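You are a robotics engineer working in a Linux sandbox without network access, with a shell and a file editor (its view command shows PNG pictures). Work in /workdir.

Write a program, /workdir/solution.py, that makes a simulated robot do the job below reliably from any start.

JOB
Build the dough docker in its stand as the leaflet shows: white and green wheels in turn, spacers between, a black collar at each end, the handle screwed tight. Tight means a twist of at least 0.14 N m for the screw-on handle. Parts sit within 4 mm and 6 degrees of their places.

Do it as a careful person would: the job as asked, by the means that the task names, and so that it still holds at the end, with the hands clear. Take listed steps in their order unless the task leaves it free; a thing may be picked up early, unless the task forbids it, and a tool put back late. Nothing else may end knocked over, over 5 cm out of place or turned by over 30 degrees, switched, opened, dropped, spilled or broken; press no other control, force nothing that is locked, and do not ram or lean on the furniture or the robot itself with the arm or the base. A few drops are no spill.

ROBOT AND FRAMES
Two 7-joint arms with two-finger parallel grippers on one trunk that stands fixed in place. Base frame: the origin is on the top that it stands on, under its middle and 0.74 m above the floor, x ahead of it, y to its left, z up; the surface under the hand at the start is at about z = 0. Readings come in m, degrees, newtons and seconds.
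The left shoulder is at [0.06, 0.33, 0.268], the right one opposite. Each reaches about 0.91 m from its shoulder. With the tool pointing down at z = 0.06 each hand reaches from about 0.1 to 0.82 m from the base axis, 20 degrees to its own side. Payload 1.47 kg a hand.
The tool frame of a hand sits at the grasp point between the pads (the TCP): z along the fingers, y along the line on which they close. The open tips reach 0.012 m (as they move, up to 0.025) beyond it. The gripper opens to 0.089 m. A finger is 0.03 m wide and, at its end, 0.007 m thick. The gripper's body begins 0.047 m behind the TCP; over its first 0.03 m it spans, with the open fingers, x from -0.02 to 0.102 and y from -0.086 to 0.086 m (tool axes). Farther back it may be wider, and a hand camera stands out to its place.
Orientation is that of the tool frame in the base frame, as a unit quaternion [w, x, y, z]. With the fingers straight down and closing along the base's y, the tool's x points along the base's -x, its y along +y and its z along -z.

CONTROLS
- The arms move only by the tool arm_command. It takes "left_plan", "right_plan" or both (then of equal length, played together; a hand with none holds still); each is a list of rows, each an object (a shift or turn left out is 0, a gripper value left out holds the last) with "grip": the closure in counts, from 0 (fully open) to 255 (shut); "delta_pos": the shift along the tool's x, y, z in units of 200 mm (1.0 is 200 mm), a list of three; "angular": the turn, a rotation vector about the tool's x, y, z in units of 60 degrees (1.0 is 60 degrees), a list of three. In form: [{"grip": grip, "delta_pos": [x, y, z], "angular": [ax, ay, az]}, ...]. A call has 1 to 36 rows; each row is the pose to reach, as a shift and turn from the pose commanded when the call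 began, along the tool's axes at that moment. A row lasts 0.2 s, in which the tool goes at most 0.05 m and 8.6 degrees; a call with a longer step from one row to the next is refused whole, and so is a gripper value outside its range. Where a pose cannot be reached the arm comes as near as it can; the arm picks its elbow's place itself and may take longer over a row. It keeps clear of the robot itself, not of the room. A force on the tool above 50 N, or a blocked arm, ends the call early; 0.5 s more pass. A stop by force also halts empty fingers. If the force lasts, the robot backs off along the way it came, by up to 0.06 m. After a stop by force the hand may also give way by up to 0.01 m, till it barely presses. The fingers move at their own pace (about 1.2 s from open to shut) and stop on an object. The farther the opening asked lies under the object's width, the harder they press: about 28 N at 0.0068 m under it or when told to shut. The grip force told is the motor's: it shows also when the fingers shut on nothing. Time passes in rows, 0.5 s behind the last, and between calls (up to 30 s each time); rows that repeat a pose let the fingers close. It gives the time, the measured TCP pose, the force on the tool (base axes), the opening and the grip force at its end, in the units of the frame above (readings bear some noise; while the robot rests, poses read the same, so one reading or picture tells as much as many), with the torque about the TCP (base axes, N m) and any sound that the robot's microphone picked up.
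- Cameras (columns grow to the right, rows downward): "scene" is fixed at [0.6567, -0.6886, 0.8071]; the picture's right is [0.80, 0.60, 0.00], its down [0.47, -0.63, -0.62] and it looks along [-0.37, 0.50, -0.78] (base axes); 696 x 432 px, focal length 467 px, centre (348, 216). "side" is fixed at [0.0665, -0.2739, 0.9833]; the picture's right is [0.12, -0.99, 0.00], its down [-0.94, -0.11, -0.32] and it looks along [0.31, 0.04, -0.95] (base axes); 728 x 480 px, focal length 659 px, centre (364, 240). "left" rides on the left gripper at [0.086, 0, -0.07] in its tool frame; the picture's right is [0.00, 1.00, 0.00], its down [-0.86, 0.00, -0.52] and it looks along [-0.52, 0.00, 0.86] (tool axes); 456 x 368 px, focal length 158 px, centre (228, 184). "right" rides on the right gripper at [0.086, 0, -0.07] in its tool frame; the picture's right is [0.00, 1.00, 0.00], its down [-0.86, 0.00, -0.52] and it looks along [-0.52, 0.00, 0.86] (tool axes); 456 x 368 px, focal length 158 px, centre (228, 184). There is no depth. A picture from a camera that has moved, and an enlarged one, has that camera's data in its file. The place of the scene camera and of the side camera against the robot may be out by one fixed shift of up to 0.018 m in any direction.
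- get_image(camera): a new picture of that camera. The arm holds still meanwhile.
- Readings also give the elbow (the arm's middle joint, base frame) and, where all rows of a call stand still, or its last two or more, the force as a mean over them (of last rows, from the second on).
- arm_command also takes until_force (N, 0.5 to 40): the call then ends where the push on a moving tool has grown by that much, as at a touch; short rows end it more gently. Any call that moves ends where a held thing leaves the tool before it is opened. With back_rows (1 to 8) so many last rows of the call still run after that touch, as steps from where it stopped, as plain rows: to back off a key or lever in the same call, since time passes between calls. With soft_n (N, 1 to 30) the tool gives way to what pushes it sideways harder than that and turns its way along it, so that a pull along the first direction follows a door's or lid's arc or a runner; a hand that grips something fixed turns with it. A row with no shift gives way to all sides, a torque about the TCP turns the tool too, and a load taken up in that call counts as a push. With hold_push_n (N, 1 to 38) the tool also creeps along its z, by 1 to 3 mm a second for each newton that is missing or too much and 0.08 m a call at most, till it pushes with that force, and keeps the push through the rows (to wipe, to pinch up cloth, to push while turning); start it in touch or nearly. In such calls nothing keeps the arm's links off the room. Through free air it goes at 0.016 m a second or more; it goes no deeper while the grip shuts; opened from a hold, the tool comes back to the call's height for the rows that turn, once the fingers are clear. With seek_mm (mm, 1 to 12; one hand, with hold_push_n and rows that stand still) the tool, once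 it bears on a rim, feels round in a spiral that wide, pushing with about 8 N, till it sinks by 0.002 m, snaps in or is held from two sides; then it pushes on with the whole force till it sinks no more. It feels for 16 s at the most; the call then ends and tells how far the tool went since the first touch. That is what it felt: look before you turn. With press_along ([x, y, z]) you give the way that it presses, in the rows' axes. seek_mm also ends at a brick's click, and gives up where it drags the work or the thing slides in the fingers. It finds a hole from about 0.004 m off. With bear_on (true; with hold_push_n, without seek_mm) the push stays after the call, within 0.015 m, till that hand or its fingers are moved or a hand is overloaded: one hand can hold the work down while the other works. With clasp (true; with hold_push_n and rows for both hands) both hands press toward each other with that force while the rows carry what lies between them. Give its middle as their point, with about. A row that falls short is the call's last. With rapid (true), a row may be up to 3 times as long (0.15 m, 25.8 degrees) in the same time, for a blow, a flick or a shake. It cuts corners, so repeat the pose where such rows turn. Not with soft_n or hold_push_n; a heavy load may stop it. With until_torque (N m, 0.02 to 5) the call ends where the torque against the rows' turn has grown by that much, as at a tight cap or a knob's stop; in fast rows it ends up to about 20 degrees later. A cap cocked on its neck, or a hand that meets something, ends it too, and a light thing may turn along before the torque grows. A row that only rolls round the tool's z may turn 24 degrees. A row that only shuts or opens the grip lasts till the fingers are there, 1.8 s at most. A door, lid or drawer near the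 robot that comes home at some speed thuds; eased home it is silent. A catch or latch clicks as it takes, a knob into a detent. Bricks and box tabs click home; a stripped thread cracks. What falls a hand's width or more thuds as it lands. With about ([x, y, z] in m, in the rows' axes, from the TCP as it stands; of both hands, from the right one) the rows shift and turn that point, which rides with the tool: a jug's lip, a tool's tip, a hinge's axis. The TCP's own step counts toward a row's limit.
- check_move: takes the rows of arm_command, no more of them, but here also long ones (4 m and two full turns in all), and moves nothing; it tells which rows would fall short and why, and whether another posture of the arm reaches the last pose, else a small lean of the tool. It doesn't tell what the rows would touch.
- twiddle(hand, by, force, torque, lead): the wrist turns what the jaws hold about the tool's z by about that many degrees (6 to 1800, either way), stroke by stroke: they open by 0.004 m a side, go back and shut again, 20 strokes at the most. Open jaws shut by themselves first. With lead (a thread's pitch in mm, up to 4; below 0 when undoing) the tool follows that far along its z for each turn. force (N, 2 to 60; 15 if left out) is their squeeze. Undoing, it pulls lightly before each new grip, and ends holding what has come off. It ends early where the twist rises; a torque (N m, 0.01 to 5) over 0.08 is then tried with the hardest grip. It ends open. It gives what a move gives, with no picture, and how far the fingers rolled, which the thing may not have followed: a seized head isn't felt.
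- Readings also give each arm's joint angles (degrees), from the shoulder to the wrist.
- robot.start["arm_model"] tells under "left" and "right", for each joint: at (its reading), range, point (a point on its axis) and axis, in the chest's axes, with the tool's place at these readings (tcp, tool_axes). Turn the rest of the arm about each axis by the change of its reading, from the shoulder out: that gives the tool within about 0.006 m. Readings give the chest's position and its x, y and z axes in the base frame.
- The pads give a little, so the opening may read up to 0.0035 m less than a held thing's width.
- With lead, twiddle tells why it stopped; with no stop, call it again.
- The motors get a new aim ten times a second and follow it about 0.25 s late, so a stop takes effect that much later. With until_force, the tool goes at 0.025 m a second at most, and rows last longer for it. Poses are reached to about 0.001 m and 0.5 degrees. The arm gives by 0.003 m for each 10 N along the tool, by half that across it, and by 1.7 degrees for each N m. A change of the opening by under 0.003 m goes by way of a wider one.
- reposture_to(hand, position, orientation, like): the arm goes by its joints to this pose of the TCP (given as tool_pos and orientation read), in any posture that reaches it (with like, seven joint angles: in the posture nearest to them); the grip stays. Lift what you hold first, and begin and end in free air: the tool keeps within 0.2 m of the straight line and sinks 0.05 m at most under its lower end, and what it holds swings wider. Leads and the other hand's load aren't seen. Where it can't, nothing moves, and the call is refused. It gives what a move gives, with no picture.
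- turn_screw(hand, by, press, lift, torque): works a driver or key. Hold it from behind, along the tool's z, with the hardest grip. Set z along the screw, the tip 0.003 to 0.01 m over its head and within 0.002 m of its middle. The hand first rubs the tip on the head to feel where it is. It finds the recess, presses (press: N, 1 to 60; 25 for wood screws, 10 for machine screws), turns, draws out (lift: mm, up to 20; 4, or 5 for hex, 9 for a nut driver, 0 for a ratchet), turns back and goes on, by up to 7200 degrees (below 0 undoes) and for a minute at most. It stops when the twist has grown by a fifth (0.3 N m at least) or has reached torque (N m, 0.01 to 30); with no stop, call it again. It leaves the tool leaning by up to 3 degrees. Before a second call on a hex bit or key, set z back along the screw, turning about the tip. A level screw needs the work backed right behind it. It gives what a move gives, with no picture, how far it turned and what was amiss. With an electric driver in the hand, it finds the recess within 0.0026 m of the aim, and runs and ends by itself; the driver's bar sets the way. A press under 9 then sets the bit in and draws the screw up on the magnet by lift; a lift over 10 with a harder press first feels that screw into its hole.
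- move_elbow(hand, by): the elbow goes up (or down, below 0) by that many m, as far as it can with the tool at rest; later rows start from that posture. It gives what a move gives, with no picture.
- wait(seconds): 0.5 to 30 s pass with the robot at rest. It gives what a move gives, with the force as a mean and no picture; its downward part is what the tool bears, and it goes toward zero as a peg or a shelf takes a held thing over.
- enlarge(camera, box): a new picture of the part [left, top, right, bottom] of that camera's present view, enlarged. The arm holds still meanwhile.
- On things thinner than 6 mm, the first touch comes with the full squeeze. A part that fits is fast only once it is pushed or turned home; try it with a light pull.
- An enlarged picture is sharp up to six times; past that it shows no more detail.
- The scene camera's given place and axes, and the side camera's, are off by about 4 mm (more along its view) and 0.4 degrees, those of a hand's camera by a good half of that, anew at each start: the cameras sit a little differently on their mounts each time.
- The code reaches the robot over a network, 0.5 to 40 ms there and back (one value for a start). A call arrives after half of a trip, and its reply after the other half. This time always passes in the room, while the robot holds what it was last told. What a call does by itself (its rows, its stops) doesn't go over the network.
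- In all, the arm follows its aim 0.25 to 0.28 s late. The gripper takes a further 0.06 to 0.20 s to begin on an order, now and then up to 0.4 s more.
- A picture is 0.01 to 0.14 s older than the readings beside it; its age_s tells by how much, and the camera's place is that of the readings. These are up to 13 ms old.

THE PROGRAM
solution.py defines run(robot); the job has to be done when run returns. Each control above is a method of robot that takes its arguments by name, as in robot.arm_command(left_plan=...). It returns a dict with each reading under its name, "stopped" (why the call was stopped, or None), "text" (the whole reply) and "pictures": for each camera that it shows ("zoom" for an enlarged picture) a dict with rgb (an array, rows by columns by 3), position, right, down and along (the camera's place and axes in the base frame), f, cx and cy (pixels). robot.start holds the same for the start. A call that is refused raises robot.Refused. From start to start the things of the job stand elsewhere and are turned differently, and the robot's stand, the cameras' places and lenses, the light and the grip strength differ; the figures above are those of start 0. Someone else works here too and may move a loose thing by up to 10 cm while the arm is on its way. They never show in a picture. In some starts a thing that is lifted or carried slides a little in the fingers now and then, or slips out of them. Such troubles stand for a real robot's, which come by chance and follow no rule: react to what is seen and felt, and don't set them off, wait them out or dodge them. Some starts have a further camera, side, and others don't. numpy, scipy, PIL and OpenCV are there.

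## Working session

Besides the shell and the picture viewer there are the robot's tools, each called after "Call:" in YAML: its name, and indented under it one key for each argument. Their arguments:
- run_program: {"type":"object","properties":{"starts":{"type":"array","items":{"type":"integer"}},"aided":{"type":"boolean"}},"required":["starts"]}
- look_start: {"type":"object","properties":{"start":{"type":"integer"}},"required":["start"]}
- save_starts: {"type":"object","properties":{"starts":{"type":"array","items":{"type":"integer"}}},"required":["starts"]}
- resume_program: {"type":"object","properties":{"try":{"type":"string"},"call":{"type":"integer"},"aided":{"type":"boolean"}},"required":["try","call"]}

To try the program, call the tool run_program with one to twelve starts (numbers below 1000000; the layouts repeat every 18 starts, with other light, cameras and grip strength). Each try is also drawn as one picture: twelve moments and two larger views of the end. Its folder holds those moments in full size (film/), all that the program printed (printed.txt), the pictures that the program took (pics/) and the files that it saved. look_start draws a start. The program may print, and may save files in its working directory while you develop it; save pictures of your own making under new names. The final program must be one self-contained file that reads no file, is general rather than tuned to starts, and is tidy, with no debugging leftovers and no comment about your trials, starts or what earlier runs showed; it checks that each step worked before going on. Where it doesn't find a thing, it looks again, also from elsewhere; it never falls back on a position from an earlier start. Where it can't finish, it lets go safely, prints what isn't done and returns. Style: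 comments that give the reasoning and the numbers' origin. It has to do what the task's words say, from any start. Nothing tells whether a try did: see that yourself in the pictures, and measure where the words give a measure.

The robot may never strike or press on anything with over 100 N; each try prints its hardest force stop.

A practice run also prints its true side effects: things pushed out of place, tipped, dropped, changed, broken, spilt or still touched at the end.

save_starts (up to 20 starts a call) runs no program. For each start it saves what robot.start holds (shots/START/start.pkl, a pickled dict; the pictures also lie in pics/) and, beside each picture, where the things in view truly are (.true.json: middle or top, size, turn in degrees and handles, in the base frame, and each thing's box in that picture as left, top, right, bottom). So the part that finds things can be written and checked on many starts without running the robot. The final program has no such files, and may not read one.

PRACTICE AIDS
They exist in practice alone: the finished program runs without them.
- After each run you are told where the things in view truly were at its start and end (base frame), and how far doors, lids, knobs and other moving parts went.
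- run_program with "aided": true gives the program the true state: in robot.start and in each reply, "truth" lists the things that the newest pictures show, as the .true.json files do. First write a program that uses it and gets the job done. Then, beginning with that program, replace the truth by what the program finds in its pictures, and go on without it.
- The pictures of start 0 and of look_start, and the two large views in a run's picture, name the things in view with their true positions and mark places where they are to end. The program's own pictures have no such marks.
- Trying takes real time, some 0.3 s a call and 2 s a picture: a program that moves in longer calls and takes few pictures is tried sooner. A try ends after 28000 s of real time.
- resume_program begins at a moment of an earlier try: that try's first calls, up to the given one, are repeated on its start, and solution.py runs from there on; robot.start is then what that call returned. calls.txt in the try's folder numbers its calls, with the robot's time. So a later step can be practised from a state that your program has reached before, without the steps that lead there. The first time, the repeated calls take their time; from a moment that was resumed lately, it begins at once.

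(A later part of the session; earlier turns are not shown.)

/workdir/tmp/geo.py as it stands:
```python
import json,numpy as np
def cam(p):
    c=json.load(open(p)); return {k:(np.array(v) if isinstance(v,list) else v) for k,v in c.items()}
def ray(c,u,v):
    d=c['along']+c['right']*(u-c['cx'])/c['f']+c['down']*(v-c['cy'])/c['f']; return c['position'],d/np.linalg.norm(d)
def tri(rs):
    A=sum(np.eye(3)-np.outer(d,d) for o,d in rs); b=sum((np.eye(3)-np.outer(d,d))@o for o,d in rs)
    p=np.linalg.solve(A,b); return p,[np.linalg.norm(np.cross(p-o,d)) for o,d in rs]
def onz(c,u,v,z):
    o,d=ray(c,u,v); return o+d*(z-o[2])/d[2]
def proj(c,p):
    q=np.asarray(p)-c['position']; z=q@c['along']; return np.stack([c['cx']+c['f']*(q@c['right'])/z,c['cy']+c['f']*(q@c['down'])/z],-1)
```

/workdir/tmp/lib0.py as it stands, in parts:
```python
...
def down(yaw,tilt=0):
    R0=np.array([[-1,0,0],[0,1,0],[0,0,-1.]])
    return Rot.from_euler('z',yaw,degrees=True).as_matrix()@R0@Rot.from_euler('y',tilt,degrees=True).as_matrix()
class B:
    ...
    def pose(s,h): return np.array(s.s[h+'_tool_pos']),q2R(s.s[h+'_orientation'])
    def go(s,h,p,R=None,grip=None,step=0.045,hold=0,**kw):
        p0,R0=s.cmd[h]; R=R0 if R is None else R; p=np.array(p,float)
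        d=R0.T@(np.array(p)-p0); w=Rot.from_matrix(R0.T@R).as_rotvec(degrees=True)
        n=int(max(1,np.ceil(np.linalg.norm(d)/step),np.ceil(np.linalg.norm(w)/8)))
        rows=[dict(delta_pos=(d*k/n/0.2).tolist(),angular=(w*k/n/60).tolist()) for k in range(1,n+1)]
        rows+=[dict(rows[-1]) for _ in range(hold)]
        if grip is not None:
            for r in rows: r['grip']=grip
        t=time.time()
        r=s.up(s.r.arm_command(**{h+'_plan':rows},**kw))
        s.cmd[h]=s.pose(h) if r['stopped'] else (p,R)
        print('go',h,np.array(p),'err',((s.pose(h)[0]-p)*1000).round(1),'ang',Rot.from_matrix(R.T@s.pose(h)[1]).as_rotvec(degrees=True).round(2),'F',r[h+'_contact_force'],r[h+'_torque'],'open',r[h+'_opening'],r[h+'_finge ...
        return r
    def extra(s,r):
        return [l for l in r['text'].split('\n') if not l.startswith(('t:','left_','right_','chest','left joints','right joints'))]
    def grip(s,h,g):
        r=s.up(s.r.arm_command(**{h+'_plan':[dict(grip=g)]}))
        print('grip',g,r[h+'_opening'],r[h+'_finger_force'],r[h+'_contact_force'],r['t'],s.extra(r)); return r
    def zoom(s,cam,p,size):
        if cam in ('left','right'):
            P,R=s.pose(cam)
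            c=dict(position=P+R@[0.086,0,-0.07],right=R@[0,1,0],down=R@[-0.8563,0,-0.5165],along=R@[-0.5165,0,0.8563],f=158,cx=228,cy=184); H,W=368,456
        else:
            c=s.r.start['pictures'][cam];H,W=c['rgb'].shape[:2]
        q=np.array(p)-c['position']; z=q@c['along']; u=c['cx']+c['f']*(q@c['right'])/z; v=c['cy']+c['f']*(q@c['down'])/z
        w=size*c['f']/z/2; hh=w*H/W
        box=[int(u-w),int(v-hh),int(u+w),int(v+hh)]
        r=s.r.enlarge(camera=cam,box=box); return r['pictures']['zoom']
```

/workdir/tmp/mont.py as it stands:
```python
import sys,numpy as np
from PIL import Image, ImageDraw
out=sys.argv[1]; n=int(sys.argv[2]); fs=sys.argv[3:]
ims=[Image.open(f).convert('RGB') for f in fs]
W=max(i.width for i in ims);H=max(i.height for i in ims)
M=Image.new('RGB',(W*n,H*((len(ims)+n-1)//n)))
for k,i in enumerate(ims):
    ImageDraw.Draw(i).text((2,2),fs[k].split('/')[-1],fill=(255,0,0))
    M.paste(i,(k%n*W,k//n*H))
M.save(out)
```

View /workdir/tmp/a.png

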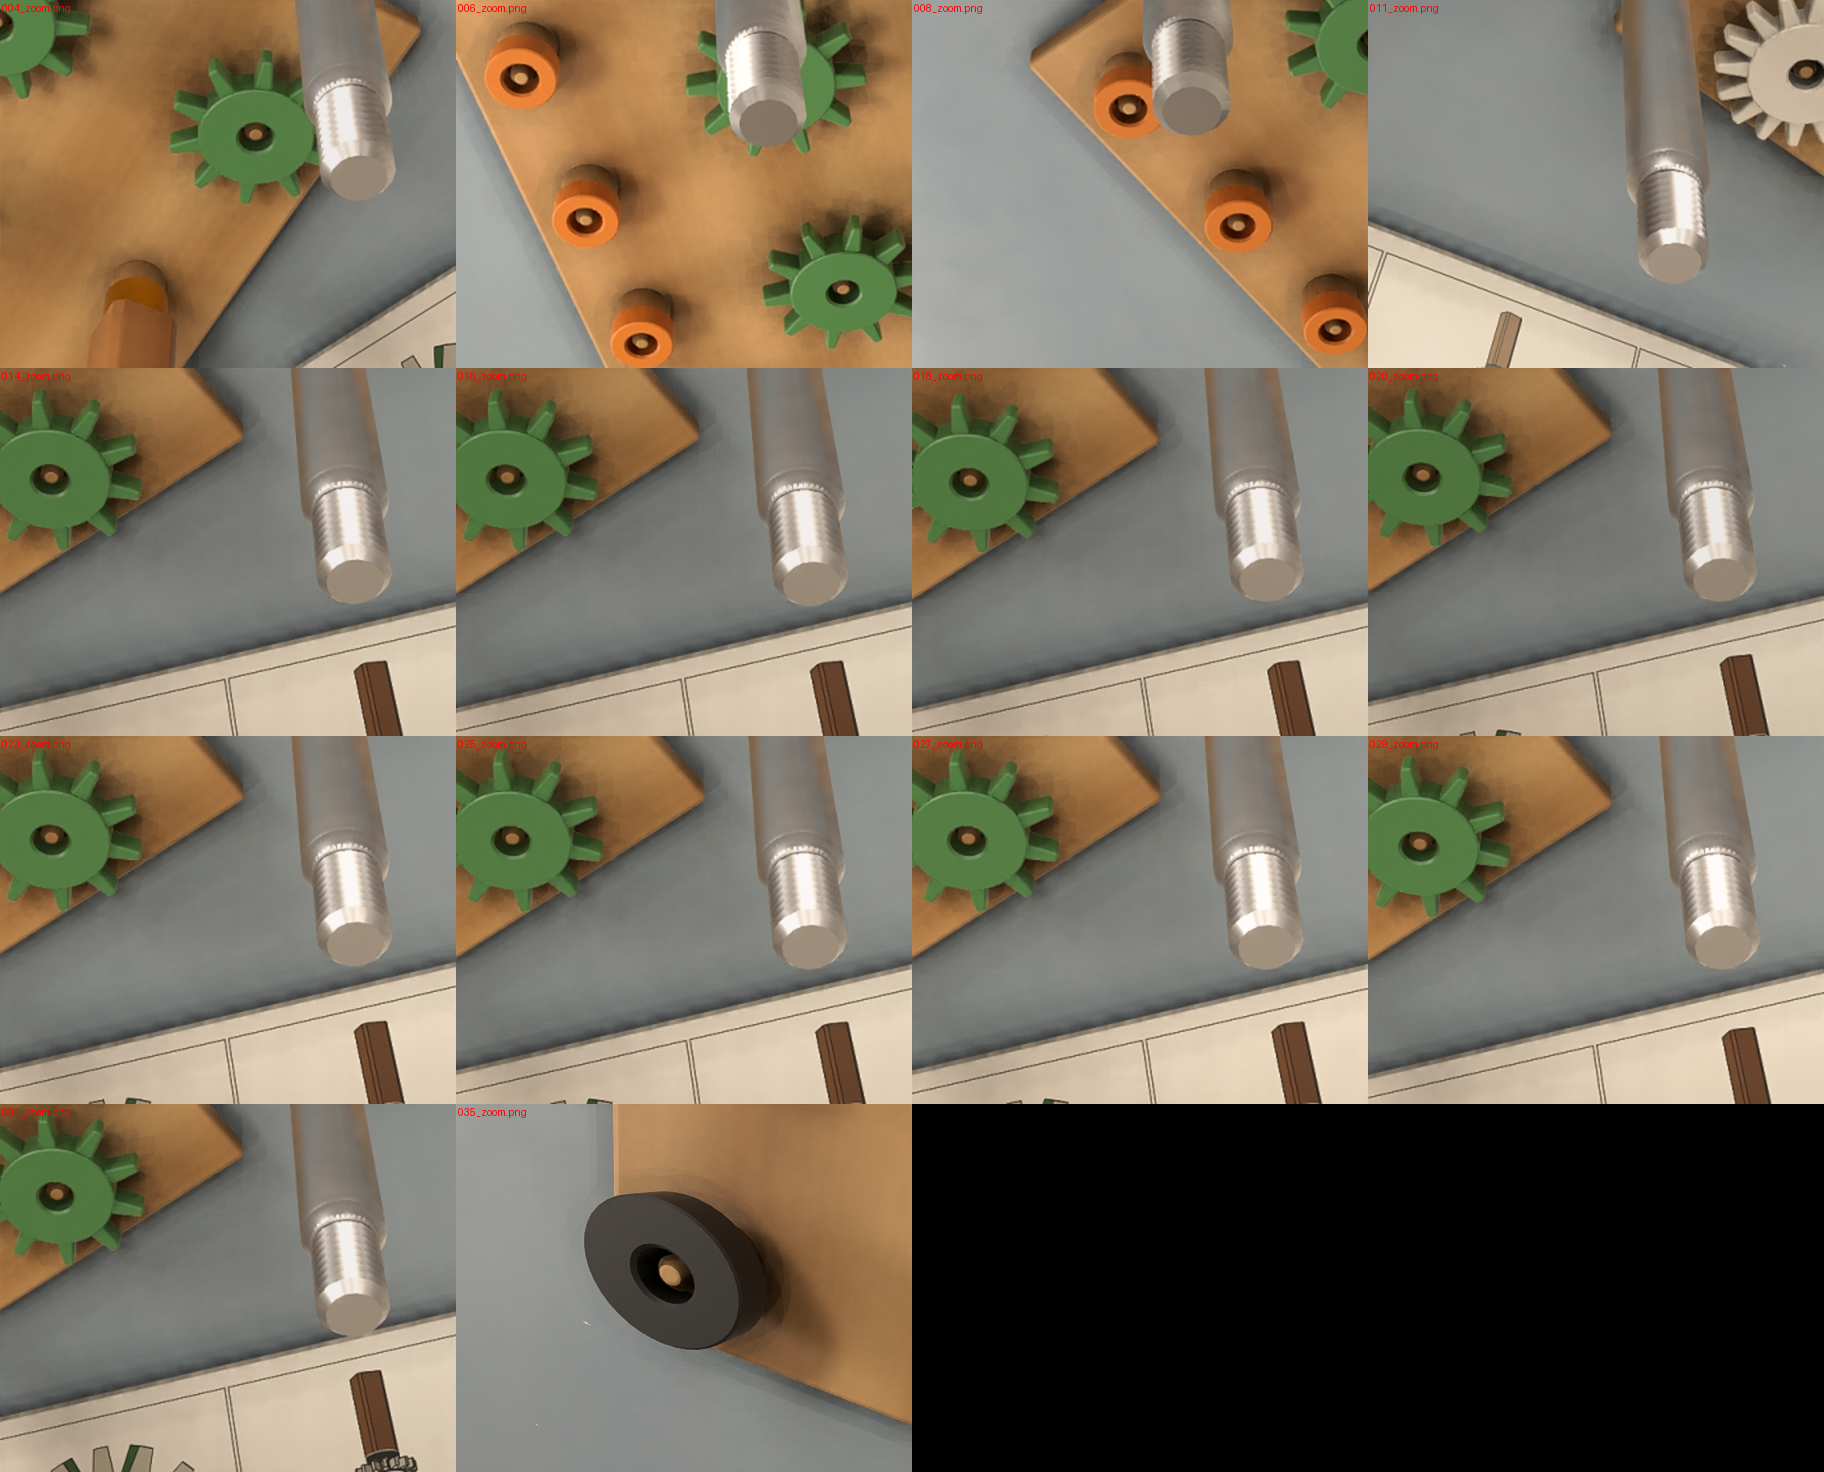

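```bash
cd /workdir/tmp; cat > t1.py <<'E'
from geo import *
from scipy.optimize import least_squares
from scipy.spatial.transform import Rotation as Rot
np.set_printoptions(precision=5,suppress=True)
obs={4:(358.5,178),6:(312,123),8:(279,111),11:(304,261.5),14:(355,213),31:(354,210)}
cs={k:cam(f'../runs/005_start0/pics/{k:03d}_zoom.json') for k in obs}
def res(x):
    r=[]
    for k,uv in obs.items():
        c=dict(cs[k]); M=np.array([c['right'],c['down'],c['along']]).T
        c['position']=c['position']+M@x[3:6]
        r+=list(proj(c,x[:3])-uv)
    return np.r_[r,x[3:6]/0.004]
s=least_squares(res,[.342,-.237,.236,0,0,0]); print(s.x,s.fun, cs[4]['f'])
print(tri([ray(cs[k],*obs[k]) for k in obs]))
E
python3 t1.py
```

```text
[ 0.33944 -0.22566  0.24365 -0.00219  0.00381  0.00231] [-0.80057 -1.31498 -0.68647 -0.82906  1.46174  0.30695  0.9957   0.92371
 -0.77477  1.54819 -0.19814 -0.55389 -0.54852  0.95193  0.57806] 1242.6
(array([ 0.33918, -0.22308,  0.23824]), [np.float64(0.00045410033313585867), np.float64(0.0015558576925737853), np.float64(0.0019830831910437104), np.float64(0.0021373661852782336), np.float64(0.0010216041892671431), np.float64(0.0007096036100615641)])
```

```bash
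cd /workdir; python3 - <<'E'
s=open('tmp/lib0.py').read()
s=s.replace("s.cmd[h]=s.pose(h) if r['stopped'] else (p,R)","s.cmd[h]=s.pose(h) if r['stopped'] or 'out of reach' in r['text'] else (p,R)")
s=s.replace("box=[int(u-w),int(v-hh),int(u+w),int(v+hh)]","box=[int(max(0,u-w)),int(max(0,v-hh)),int(min(W,u+w)),int(min(H,v+hh))]")
s=s.replace("    def extra(s,r):","""    def yaw(s,h):
        R=s.cmd[h][1]; return np.degrees(np.arctan2(-R[1,0],-R[0,0]))
    def az(s,h,p): return np.degrees(np.arctan2(p[1]-(0.33 if h=='left' else -0.33),p[0]-0.06))
    def goy(s,h,p,rel,**kw):
        p0=s.cmd[h][0]; r0=(s.yaw(h)-s.az(h,p0))%360; n=int(abs(rel-r0)//120)+1
        for k in range(1,n+1):
            q=p0+(np.array(p)-p0)*k/n; r=s.go(h,q,down(s.az(h,q)+r0+(rel-r0)*k/n),**kw)
        return r
    def extra(s,r):""")
open('tmp/lib0.py','w').write(s)
E
cat tmp/lib0.py > solution.py; cat >> solution.py <<'E'
def run(robot):
    b=B(robot); A=np.array([0.3394,-0.2257,0.241]); h='right'
    b.go('left',[0.3,0.25,0.38],down(0))
    for P,g,z,rel in [((0.545,-0.443),110,0.042,90),((0.253,-0.146),40,0.039,90),((0.494,-0.416),130,0.042,90),((0.524,-0.349),40,0.039,90)]:
        b.goy(h,[P[0],P[1],0.29],rel,grip=g)
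        b.go(h,[P[0],P[1],0.08])
        P3=np.array([P[0],P[1],0.03])
        b.zoom(h,P3,0.1)
        b.go(h,[P[0],P[1],z],until_force=8)
        b.grip(h,255)
        b.zoom(h,P3,0.08)
        b.go(h,[P[0],P[1],0.29])
        b.goy(h,[A[0],A[1],0.27],90)
        b.zoom(h,A+[0,0,0.008],0.08)
        b.go(h,[A[0],A[1],0.18],until_force=8)
        b.zoom(h,b.pose(h)[0]-[0,0,0.01],0.08)
        b.zoom('scene',b.pose(h)[0]-[0,0,0.01],0.3)
        b.grip(h,g)
        b.go(h,[A[0],A[1],0.29])
        b.zoom('scene',A-[0,0,0.1],0.3)
E
```

```text
(no output)
```

Call:
run_program:
  starts: [0]

```text
start 0: the program ran to its end; ended at 75 s after 61 calls; force stops 0; side effects: none; picture: runs/006_start0/film.png
truly, at the start (base frame, m): end collar middle [0.545, -0.443, 0.025], turned -28.0 degrees; fine pin wheel middle [0.283, -0.027, 0.025], turned -52.0 degrees; spacer middle [0.494, -0.416, 0.025], turned -14.0 degrees; coarse pin wheel middle [0.488, -0.232, 0.025], turned -7.0 degrees; spacer middle [0.442, -0.389, 0.025], turned 0.0 degrees; fine pin wheel middle [0.328, -0.102, 0.025], turned -24.0 degrees; spacer middle [0.391, -0.362, 0.025], turned 14.0 degrees; coarse pin wheel middle [0.524, -0.349, 0.025], turned 21.0 degrees; spacer middle [0.144, -0.105, 0.025], turned -3.0 degrees; fine pin wheel middle [0.208, -0.071, 0.025], turned 4.0 degrees; spacer middle [0.173, -0.155, 0.025], turned 11.0 degrees; coarse pin wheel middle [0.447, -0.309, 0.025], turned 49.0 degrees; spacer middle [0.203, -0.205, 0.025], turned 25.0 degrees; fine pin wheel middle [0.253, -0.146, 0.025], turned 32.0 degrees; end collar middle [0.114, -0.055, 0.025], turned 39.0 degrees; screw-on handle middle [0.565, -0.272, 0.058], turned -28.0 degrees
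truly, at the end (base frame, m): end collar middle [0.34, -0.226, 0.085], turned 3.0 degrees; fine pin wheel middle [0.283, -0.027, 0.025], turned -52.0 degrees; spacer middle [0.34, -0.226, 0.104], turned 29.0 degrees; coarse pin wheel middle [0.488, -0.232, 0.025], turned -7.0 degrees; spacer middle [0.441, -0.388, 0.025], turned 0.0 degrees; fine pin wheel middle [0.328, -0.102, 0.025], turned -24.0 degrees; spacer middle [0.39, -0.361, 0.025], turned 14.0 degrees; coarse pin wheel middle [0.34, -0.227, 0.114], turned 40.0 degrees; spacer middle [0.144, -0.105, 0.025], turned -3.0 degrees; fine pin wheel middle [0.208, -0.071, 0.025], turned 4.0 degrees; spacer middle [0.173, -0.155, 0.025], turned 11.0 degrees; coarse pin wheel middle [0.446, -0.308, 0.025], turned 49.0 degrees; spacer middle [0.203, -0.205, 0.025], turned 25.0 degrees; fine pin wheel middle [0.34, -0.226, 0.095], turned 11.0 degrees; end collar middle [0.114, -0.055, 0.025], turned 39.0 degrees; screw-on handle middle [0.564, -0.273, 0.058], turned -28.0 degrees
255 0.022 28.2 [0.1, 0.1, -0.3] 45.1 []
go right [ 0.494 -0.416  0.29 ] err [0.5 2.5 1.8] ang [0.02 0.16 0.08] F [-0.2, 0.7, -0.6] [-0.02, 0.05, 0.0] open 0.022 28.0 stop None t 46.9 []
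go right [ 0.3394 -0.2257  0.27  ] err [-0.4 -1.   0.8] ang [ 0.04  0.25 -0.05] F [0.1, 0.1, -0.2] [-0.01, 0.03, 0.0] open 0.022 27.7 stop None t 48.7 []
go right [ 0.3394 -0.2257  0.18  ] err [ 0.9 -0.2 11.9] ang [-0.03  0.16  0.11] F [0.4, 0.5, 1.1] [-0.06, 0.05, -0.02] open 0.022 27.6 stop stopped in row 3 (right hand): the force on the tool changed by as much as was asked; the commanded pose now lies on the row's line, as far along as the tool got t 52.9 ["stopped in row 3 (right hand): the force on the tool changed by as much as was asked; the commanded pose now lies on the row's line, as far along as the tool got"]
grip 130 0.0435 0.0 [-0.2, -0.5, 0.8] 54.1 []
go right [ 0.3394 -0.2257  0.29  ] err [-0.5 -0.3 -2.7] ang [ 0.09 -0.07  0.  ] F [0.4, 0.0, -0.5] [0.03, 0.0, 0.03] open 0.0435 0.1 stop None t 55.2 []
go right [ 0.524 -0.349  0.29 ] err [0.  0.9 1.2] ang [ 0.32 -0.01  0.09] F [-0.8, -0.4, 0.0] [-0.02, 0.01, -0.01] open 0.075 0.1 stop None t 57.6 []
go right [ 0.524 -0.349  0.08 ] err [-1.3  2.9 -1.5] ang [-0.08 -0.08 -0.08] F [0.4, -0.2, 0.1] [-0.01, -0.02, -0.04] open 0.075 0.1 stop None t 59.2 []
go right [ 0.524 -0.349  0.039] err [-0.2  1.9 -1.3] ang [-0.08  0.08  0.09] F [0.0, 0.8, -0.6] [-0.02, -0.05, 0.04] open 0.075 0.1 stop None t 62.2 []
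grip 255 0.0541 27.7 [-0.2, -0.1, -0.4] 64.0 []
go right [ 0.524 -0.349  0.29 ] err [-0.6  0.7 -2.4] ang [-0.08 -0.08  0.09] F [0.1, 0.2, -0.2] [0.01, -0.01, 0.03] open 0.0541 27.5 stop None t 65.8 []
go right [ 0.3394 -0.2257  0.27  ] err [-2.   0.9 -0.4] ang [-0.16 -0.03 -0.05] F [0.1, -0.4, -0.6] [-0.01, 0.02, -0.01] open 0.0541 27.5 stop None t 67.5 []
go right [ 0.3394 -0.2257  0.18  ] err [-0.8 -1.  11.9] ang [ 0.07  0.09 -0.05] F [0.4, 0.4, 1.9] [0.0, 0.02, -0.02] open 0.0541 27.3 stop stopped in row 3 (right hand): the force on the tool changed by as much as was asked; the commanded pose now lies on the row's line, as far along as the tool got t 71.7 ["stopped in row 3 (right hand): the force on the tool changed by as much as was asked; the commanded pose now lies on the row's line, as far along as the tool got"]
grip 40 0.0748 0.1 [0.4, 0.1, -0.1] 73.2 []
go right [ 0.3394 -0.2257  0.29  ] err [-1.1 -1.   0.6] ang [0.16 0.03 0.  ] F [-0.5, 0.9, -0.3] [0.01, -0.01, -0.03] open 0.0748 0.0 stop None t 74.5 []
```

```bash
cd /workdir; cut -c1-210 runs/006_start0/printed.txt | head -24; grep -i -E "thud|sound|hear" runs/006_start0/printed.txt; python3 tmp/mont.py tmp/a.png 3 $(ls runs/006_start0/pics/*zoom.png | head -12)
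```

```text
go left [0.3  0.25 0.38] err [ 2.  -0.7 -1. ] ang [ 0.    0.   -0.11] F [0.2, 0.4, -1.3] [-0.01, 0.0, -0.03] open 0.0886 0.2 stop None t 2.7 []
go right [ 0.545 -0.443  0.29 ] err [-0.2 -0.5  0.5] ang [-0.09 -0.07 -0.04] F [0.4, -0.7, 0.1] [0.0, 0.03, 0.0] open 0.0509 0.0 stop None t 5.3 []
go right [ 0.545 -0.443  0.08 ] err [-2.3 -1.  -0.2] ang [-0.16  0.02  0.12] F [-1.0, -0.4, 0.1] [0.0, -0.01, -0.01] open 0.0509 0.0 stop None t 6.8 []
go right [ 0.545 -0.443  0.042] err [-1.5 -2.6 -0.4] ang [-0.16  0.02  0.12] F [0.1, 0.6, -0.3] [0.0, -0.02, -0.01] open 0.0509 0.1 stop None t 8.9 []
grip 255 0.0288 27.6 [-0.9, -0.4, -0.3] 10.3 []
go right [ 0.545 -0.443  0.29 ] err [-0.7 -0.4 -1.8] ang [-0.16  0.02  0.12] F [0.4, -0.5, -0.3] [-0.03, -0.02, 0.0] open 0.0288 27.6 stop None t 12.1 []
go right [ 0.3394 -0.2257  0.27  ] err [-0.3 -2.3 -0.7] ang [-0.03  0.16 -0.05] F [-0.2, 0.9, 0.5] [0.06, -0.02, 0.01] open 0.0288 27.5 stop None t 14.2 []
go right [ 0.3394 -0.2257  0.18  ] err [ 0.3 -0.8 11.9] ang [-0.03  0.16  0.11] F [-0.1, 0.0, 0.6] [0.01, -0.01, 0.01] open 0.0288 27.8 stop stopped in row 3 (right hand): the force on the tool changed by as mu
grip 110 0.0506 0.1 [-0.4, -0.6, 1.9] 19.8 []
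go right [ 0.3394 -0.2257  0.29  ] err [ 0.1  0.9 -0.3] ang [0.16 0.03 0.  ] F [0.5, 0.0, 0.2] [0.01, -0.01, -0.04] open 0.0506 0.0 stop None t 21.1 []
go right [ 0.253 -0.146  0.29 ] err [-1.1  0.3  0.6] ang [0.2  0.17 0.04] F [-0.8, -1.2, -0.8] [-0.01, -0.03, 0.0] open 0.0748 0.1 stop None t 22.4 []
go right [ 0.253 -0.146  0.08 ] err [-1.5  1.6  0.1] ang [-0.15 -0.06  0.04] F [0.6, 0.1, 0.1] [0.0, -0.03, -0.04] open 0.0748 0.0 stop None t 24.0 []
go right [ 0.253 -0.146  0.039] err [-1.   0.3 -1.1] ang [0.   0.   0.04] F [0.2, -0.2, 0.3] [0.03, -0.02, -0.01] open 0.0748 0.0 stop None t 26.2 []
grip 255 0.0543 27.3 [0.0, 0.9, 1.1] 28.1 []
go right [ 0.253 -0.146  0.29 ] err [0.4 2.  0.8] ang [ 0.06 -0.15  0.04] F [0.3, 0.0, -0.3] [-0.05, 0.0, -0.01] open 0.0543 26.9 stop None t 29.9 []
go right [ 0.3394 -0.2257  0.27  ] err [ 0.4 -0.1  1.8] ang [ 0.09 -0.07 -0.05] F [0.4, -0.7, -0.7] [0.01, 0.03, 0.01] open 0.0543 26.7 stop None t 31.0 []
go right [ 0.3394 -0.2257  0.18  ] err [-0.4  1.  12. ] ang [ 0.06 -0.32 -0.05] F [0.8, -0.3, 1.0] [0.04, 0.0, -0.01] open 0.0543 26.8 stop stopped in row 3 (right hand): the force on the tool changed by as muc
grip 40 0.0755 0.0 [0.1, 0.5, 0.3] 36.7 []
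go right [ 0.3394 -0.2257  0.29  ] err [-1.9 -3.2 -0.4] ang [ 0.16  0.03 -0.  ] F [-0.5, -0.6, 0.5] [0.01, 0.01, -0.03] open 0.0755 0.1 stop None t 37.8 []
go right [ 0.494 -0.416  0.29 ] err [-2.6  0.4  2.4] ang [0.02 0.16 0.24] F [-0.2, 0.9, -0.6] [0.0, 0.0, -0.01] open 0.043 0.0 stop None t 39.8 []
go right [ 0.494 -0.416  0.08 ] err [-3.2  0.   0. ] ang [0.02 0.16 0.08] F [0.8, 0.8, 0.8] [-0.01, 0.03, -0.01] open 0.043 0.1 stop None t 41.5 []
go right [ 0.494 -0.416  0.042] err [-1.5  0.9  0. ] ang [0.1  0.23 0.08] F [-0.1, 0.2, -0.2] [0.01, 0.01, 0.0] open 0.043 0.0 stop None t 43.6 []
grip 255 0.022 28.2 [0.1, 0.1, -0.3] 45.1 []
go right [ 0.494 -0.416  0.29 ] err [0.5 2.5 1.8] ang [0.02 0.16 0.08] F [-0.2, 0.7, -0.6] [-0.02, 0.05, 0.0] open 0.022 28.0 stop None t 46.9 []
```

View /workdir/tmp/a.png

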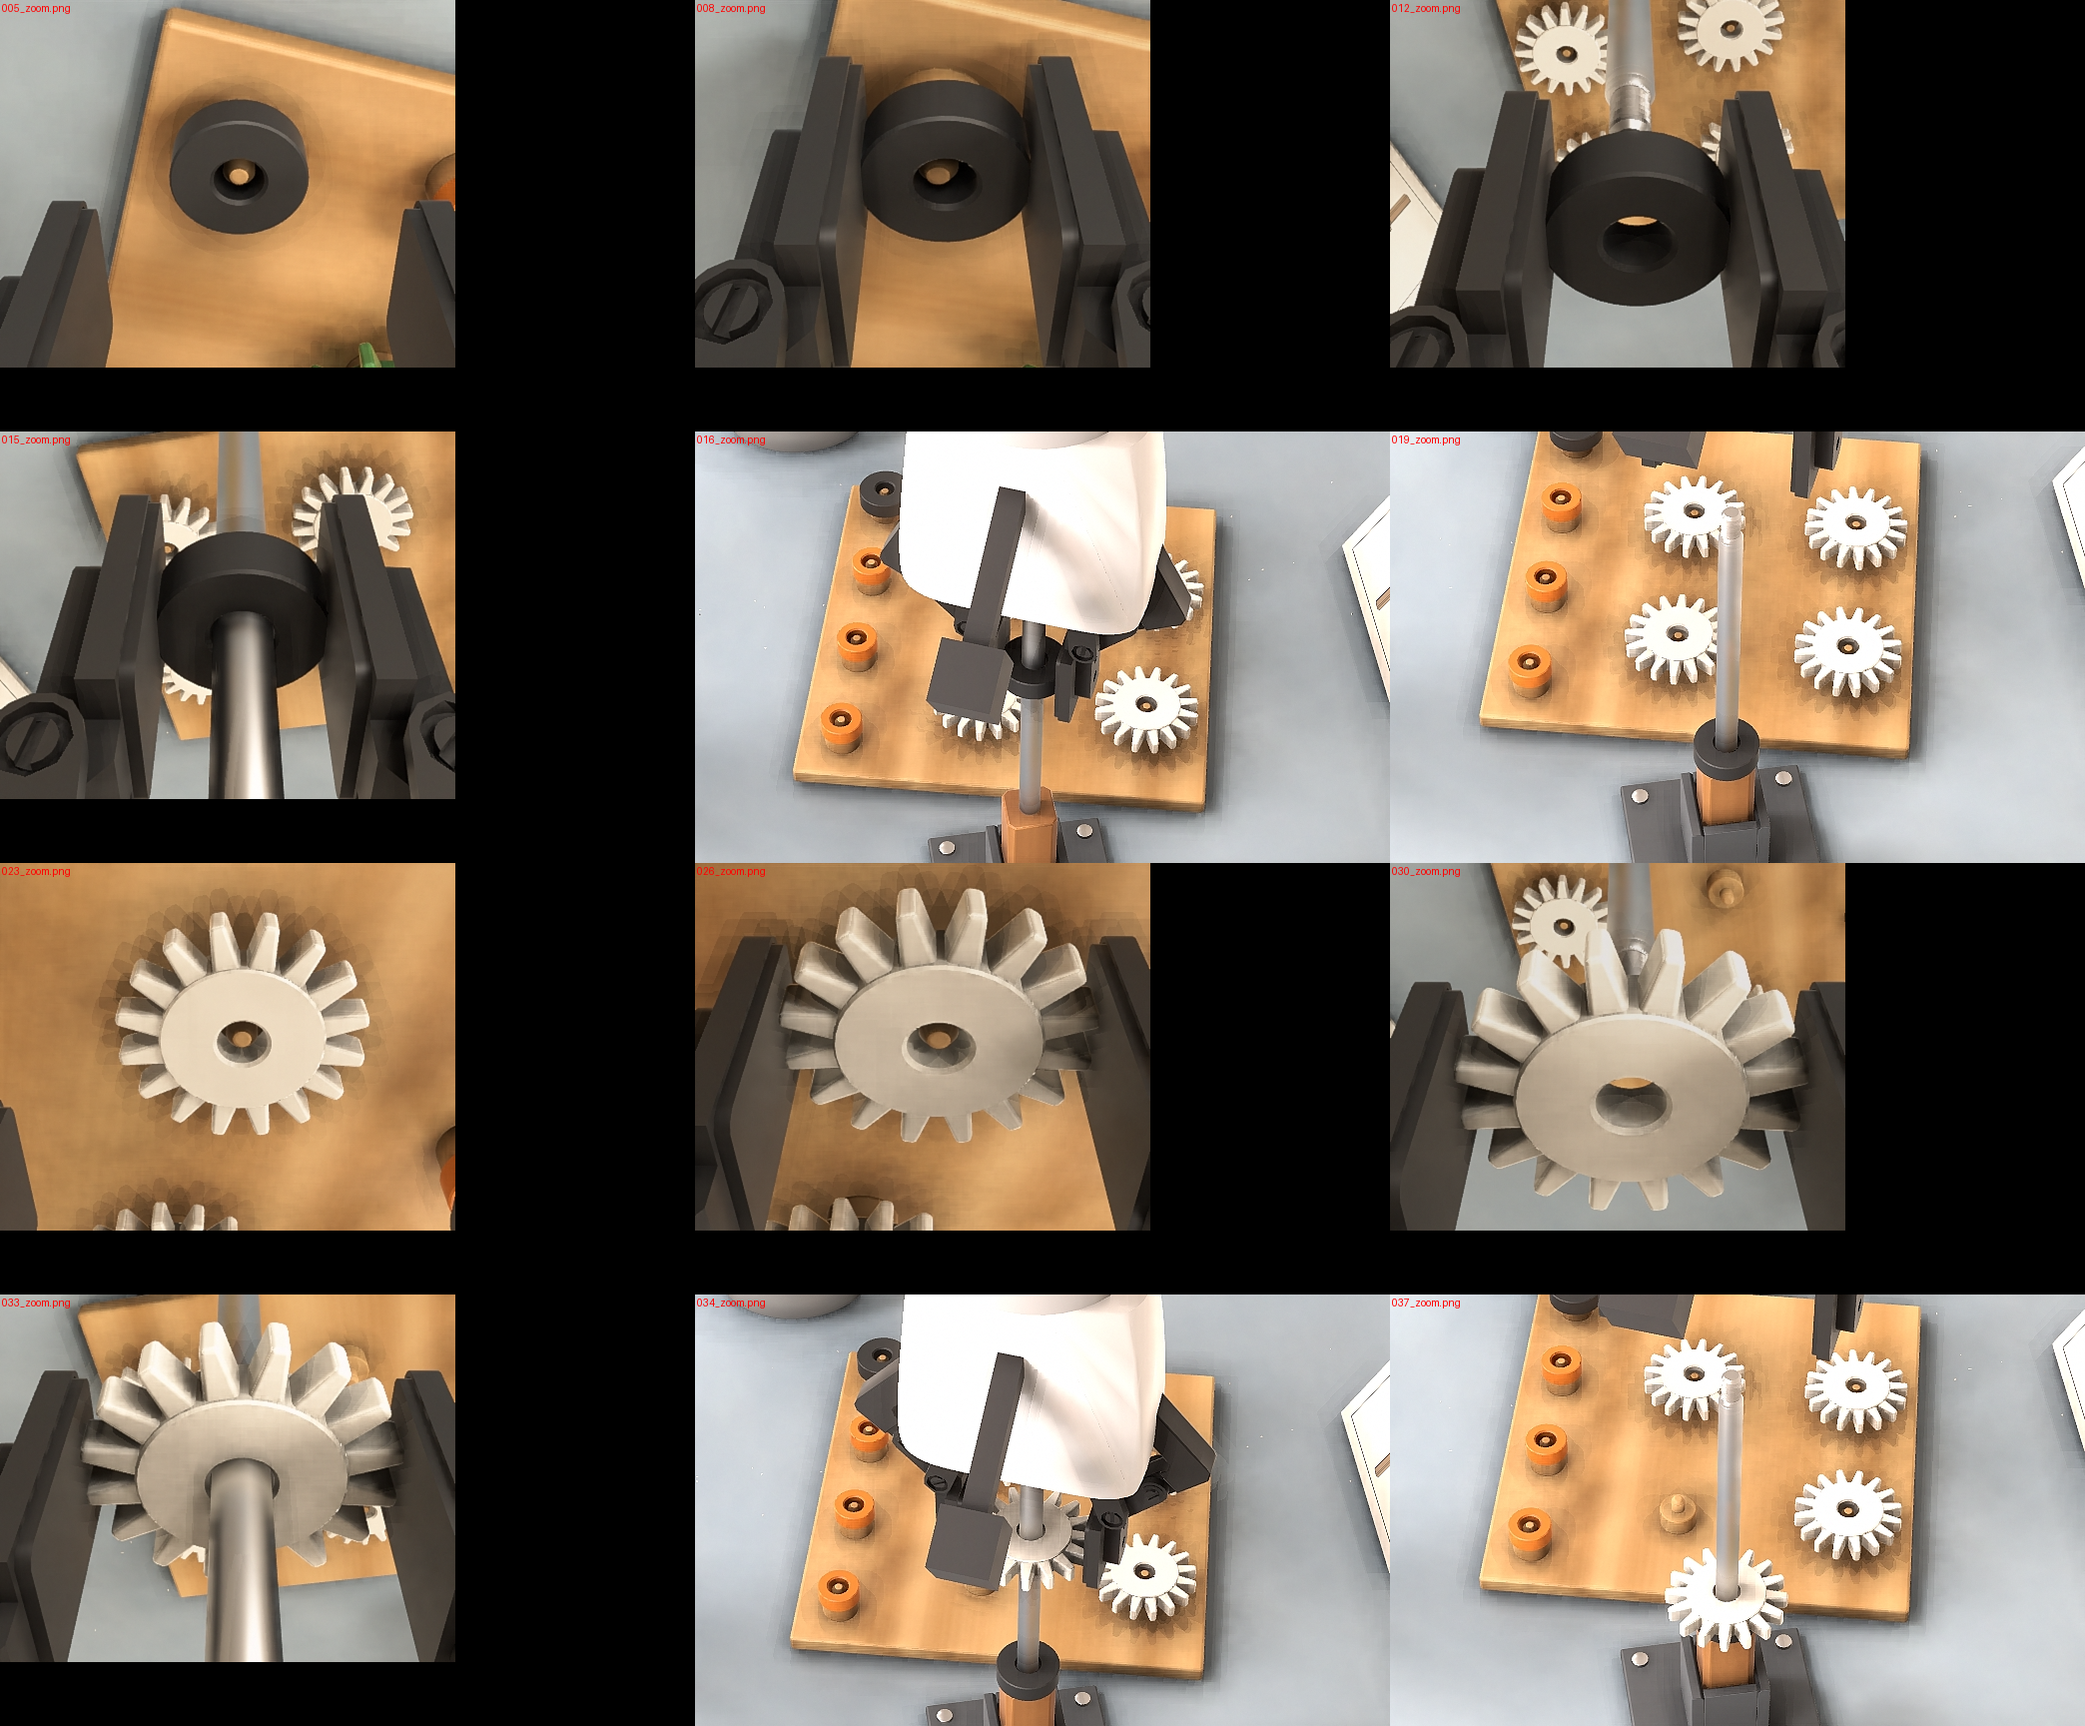

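```bash
cd /workdir; cat > tmp/tr2.py <<'E'
import json,glob,numpy as np,pickle
L={}
for s in range(18):
    T={}
    for f in glob.glob(f'shots/{s}/pics/*.true.json'):
        for t in json.load(open(f))['things']:
            T[(t['name'],tuple(t['centre']))]=t
    L[s]=list(T.values())
    P=np.array([k[1] for k in T])
    dl=np.hypot(P[:,0]-.06,P[:,1]-.33);dr=np.hypot(P[:,0]-.06,P[:,1]+.33);dp=np.hypot(P[:,0],P[:,1])
    print(s,len(T),'left %.2f-%.2f right %.2f-%.2f pole %.2f'%(dl.min(),dl.max(),dr.min(),dr.max(),dp.min()),P.min(0),P.max(0),[tuple(p[:2].tolist()) for p,a,b,c in zip(P,dl,dr,dp) if min(a,b)<.2 or c<.14])
pickle.dump(L,open('tmp/layouts.pkl','wb'))
E
python3 tmp/tr2.py
cat tmp/lib0.py > solution.py; cat >> solution.py <<'E'
def run(robot):
    b=B(robot)
    def chk(h,p,rel):
        p0,R0=b.cmd[h]; r0=(b.yaw(h)-b.az(h,p0))%360; rows=[]
        way=[]
        for k in range(1,4):
            q=p0+(np.array([p[0],p[1],0.29])-p0)*k/3; way.append((q,down(b.az(h,q)+r0+(rel-r0)*k/3)))
        way+=[(np.array([p[0],p[1],z]),way[-1][1]) for z in (0.16,0.04)]
        for q,R in way:
            rows.append(dict(delta_pos=(R0.T@(q-p0)/0.2).tolist(),angular=(Rot.from_matrix(R0.T@R).as_rotvec(degrees=True)/60).tolist()))
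        t=time.time()
        r=robot.check_move(**{h+'_plan':rows})
        print(h,p,rel,round(time.time()-t,2),{k:v for k,v in r.items() if v})
    b.goy('left',[0.06+0.2*np.cos(-0.6),0.33+0.2*np.sin(-0.6),0.38],180)
    b.goy('right',[0.33,-0.3,0.33],180)
    b.zoom('scene',[0.1,0.1,0.3],0.9)
    for p in [(0.046,-0.184),(0.1,-0.204),(0.155,-0.223),(0.054,-0.078),(0.074,-0.064),(0.158,-0.192),(0.178,-0.365)]:
        for rel in (45,90,135,180,225,270,315): chk('right',p,rel)
    b.goy('right',[0.06+0.2,-0.33-0.05,0.38],180)
    b.goy('left',[0.33,0.05,0.33],180)
    for p in [(0.046,-0.184),(0.1,-0.204),(0.054,-0.078)]:
        for rel in (45,90,135,180,225,270,315): chk('left',p,rel)
E
```

```text
0 16 left 0.39-0.91 right 0.19-0.51 pole 0.13 [ 0.114 -0.443  0.025] [ 0.565 -0.027  0.058] [(0.203, -0.205), (0.114, -0.055)]
1 16 left 0.39-0.93 right 0.19-0.53 pole 0.12 [ 0.111 -0.439  0.025] [ 0.575 -0.02   0.058] [(0.206, -0.201), (0.111, -0.055)]
2 16 left 0.26-0.55 right 0.34-0.84 pole 0.11 [ 0.108 -0.054  0.025] [0.605 0.384 0.058] [(0.108, 0.016)]
3 16 left 0.21-0.51 right 0.37-0.90 pole 0.10 [ 0.087 -0.015  0.025] [0.563 0.412 0.058] [(0.087, 0.047)]
4 16 left 0.19-0.70 right 0.11-0.63 pole 0.22 [ 0.158 -0.365  0.025] [0.377 0.278 0.058] [(0.178, -0.365), (0.171, -0.307), (0.165, -0.25), (0.158, -0.192), (0.243, -0.295), (0.225, 0.222), (0.242, 0.278)]
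5 16 left 0.36-0.95 right 0.18-0.41 pole 0.09 [ 0.054 -0.554  0.025] [ 0.451 -0.001  0.058] [(0.14, -0.156), (0.182, -0.195), (0.054, -0.078)]
6 16 left 0.36-0.94 right 0.23-0.44 pole 0.15 [ 0.146 -0.561  0.025] [0.475 0.035 0.058] []
7 16 left 0.38-0.94 right 0.19-0.39 pole 0.10 [ 0.074 -0.559  0.025] [ 0.437 -0.003  0.058] [(0.191, -0.193), (0.074, -0.064)]
8 16 left 0.40-0.95 right 0.13-0.46 pole 0.17 [ 0.046 -0.542  0.025] [ 0.518 -0.054  0.058] [(0.1, -0.204), (0.155, -0.223), (0.21, -0.243), (0.046, -0.184)]
9 16 left 0.28-0.51 right 0.26-0.78 pole 0.12 [ 0.11  -0.146  0.025] [0.504 0.337 0.058] [(0.11, -0.035)]
10 16 left 0.32-0.56 right 0.32-0.81 pole 0.14 [ 0.137 -0.104  0.025] [0.596 0.329 0.058] [(0.137, -0.013)]
11 16 left 0.31-0.51 right 0.27-0.88 pole 0.15 [ 0.135 -0.111  0.025] [0.568 0.431 0.058] []
12 16 left 0.35-0.87 right 0.21-0.52 pole 0.10 [ 0.076 -0.449  0.025] [0.584 0.019 0.058] [(0.076, -0.058)]
13 16 left 0.41-0.93 right 0.14-0.48 pole 0.11 [ 0.077 -0.478  0.025] [ 0.529 -0.054  0.058] [(0.135, -0.181), (0.164, -0.231), (0.077, -0.081)]
14 16 left 0.20-0.50 right 0.30-0.86 pole 0.13 [ 0.13  -0.121  0.025] [0.448 0.464 0.058] [(0.13, -0.031), (0.256, 0.342)]
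15 16 left 0.42-0.90 right 0.14-0.49 pole 0.17 [ 0.056 -0.497  0.025] [ 0.547 -0.065  0.058] [(0.105, -0.196), (0.153, -0.228), (0.201, -0.26), (0.056, -0.164)]
16 16 left 0.39-0.96 right 0.19-0.44 pole 0.12 [ 0.079 -0.549  0.025] [ 0.458 -0.02   0.058] [(0.162, -0.173), (0.204, -0.213), (0.079, -0.092)]
17 16 left 0.16-0.37 right 0.33-0.92 pole 0.17 [ 0.147 -0.02   0.025] [0.369 0.574 0.058] [(0.147, 0.152), (0.204, 0.458), (0.198, 0.401)]
```

Call:
run_program:
  starts: [0]

```text
start 0: the program ran to its end; ended at 16 s after 77 calls; force stops 0; side effects: none; picture: runs/007_start0/film.png
truly, at the start (base frame, m): end collar middle [0.545, -0.443, 0.025], turned -28.0 degrees; fine pin wheel middle [0.283, -0.027, 0.025], turned -52.0 degrees; spacer middle [0.494, -0.416, 0.025], turned -14.0 degrees; coarse pin wheel middle [0.488, -0.232, 0.025], turned -7.0 degrees; spacer middle [0.442, -0.389, 0.025], turned 0.0 degrees; fine pin wheel middle [0.328, -0.102, 0.025], turned -24.0 degrees; spacer middle [0.391, -0.362, 0.025], turned 14.0 degrees; coarse pin wheel middle [0.524, -0.349, 0.025], turned 21.0 degrees; spacer middle [0.144, -0.105, 0.025], turned -3.0 degrees; fine pin wheel middle [0.208, -0.071, 0.025], turned 4.0 degrees; spacer middle [0.173, -0.155, 0.025], turned 11.0 degrees; coarse pin wheel middle [0.447, -0.309, 0.025], turned 49.0 degrees; spacer middle [0.203, -0.205, 0.025], turned 25.0 degrees; fine pin wheel middle [0.253, -0.146, 0.025], turned 32.0 degrees; end collar middle [0.114, -0.055, 0.025], turned 39.0 degrees; screw-on handle middle [0.565, -0.272, 0.058], turned -28.0 degrees
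truly, at the end (base frame, m): end collar middle [0.545, -0.443, 0.025], turned -28.0 degrees; fine pin wheel middle [0.283, -0.027, 0.025], turned -52.0 degrees; spacer middle [0.494, -0.416, 0.025], turned -14.0 degrees; coarse pin wheel middle [0.488, -0.232, 0.025], turned -7.0 degrees; spacer middle [0.442, -0.389, 0.025], turned 0.0 degrees; fine pin wheel middle [0.328, -0.102, 0.025], turned -24.0 degrees; spacer middle [0.391, -0.362, 0.025], turned 14.0 degrees; coarse pin wheel middle [0.524, -0.349, 0.025], turned 21.0 degrees; spacer middle [0.144, -0.105, 0.025], turned -3.0 degrees; fine pin wheel middle [0.208, -0.071, 0.025], turned 4.0 degrees; spacer middle [0.173, -0.155, 0.025], turned 11.0 degrees; coarse pin wheel middle [0.447, -0.309, 0.025], turned 49.0 degrees; spacer middle [0.203, -0.205, 0.025], turned 25.0 degrees; fine pin wheel middle [0.253, -0.146, 0.025], turned 32.0 degrees; end collar middle [0.114, -0.055, 0.025], turned 39.0 degrees; screw-on handle middle [0.565, -0.272, 0.058], turned -28.0 degrees
short: row 5 (row 5: the arm would meet the robot's body; short by 0.021 m and 0.0 degrees; no clear posture reaches the last pose from here; it does with the tool turned by [22.0, 21.0, 0.0] degrees about the base axes)", 'left hand would fall short': "row 5 (row 5: the arm would meet the robot's body; short by 0.021 m and 0.0 degrees; no clear posture reaches the last pose from here; it does with the tool turned by [22.0, 21.0, 0.0] degrees about the base axes)"}
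left (0.054, -0.078) 135 0.58 {'text': "left hand would fall short: row 5 (row 5: the arm would meet the robot's body; short by 0.053 m and 0.0 degrees; no clear posture reaches the last pose from here; it does with the tool turned by [22.0, 21.0, 0.0] degrees about the base axes)", 'left hand would fall short': "row 5 (row 5: the arm would meet the robot's body; short by 0.053 m and 0.0 degrees; no clear posture reaches the last pose from here; it does with the tool turned by [22.0, 21.0, 0.0] degrees about the base axes)"}
left (0.054, -0.078) 180 0.49 {'text': 'left hand would fall short: row 4, 5 (row 4: the arm would meet the other arm; short by 0.068 m and 0.0 degrees; another posture of the arm reaches the last pose)', 'left hand would fall short': 'row 4, 5 (row 4: the arm would meet the other arm; short by 0.068 m and 0.0 degrees; another posture of the arm reaches the last pose)'}
left (0.054, -0.078) 225 0.16 {'text': 'every row is in reach'}
left (0.054, -0.078) 270 0.52 {'text': "left hand would fall short: row 5 (row 5: the arm would meet the robot's body; short by 0.021 m and 0.0 degrees; no clear posture reaches the last pose from here; it does with the tool turned by [22.0, 21.0, 0.0] degrees about the base axes)", 'left hand would fall short': "row 5 (row 5: the arm would meet the robot's body; short by 0.021 m and 0.0 degrees; no clear posture reaches the last pose from here; it does with the tool turned by [22.0, 21.0, 0.0] degrees about the base axes)"}
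left (0.054, -0.078) 315 0.58 {'text': "left hand would fall short: row 5 (row 5: the arm would meet the robot's body; short by 0.053 m and 0.0 degrees; no clear posture reaches the last pose from here; it does with the tool turned by [22.0, 21.0, 0.0] degrees about the base axes)", 'left hand would fall short': "row 5 (row 5: the arm would meet the robot's body; short by 0.053 m and 0.0 degrees; no clear posture reaches the last pose from here; it does with the tool turned by [22.0, 21.0, 0.0] degrees about the base axes)"}
```

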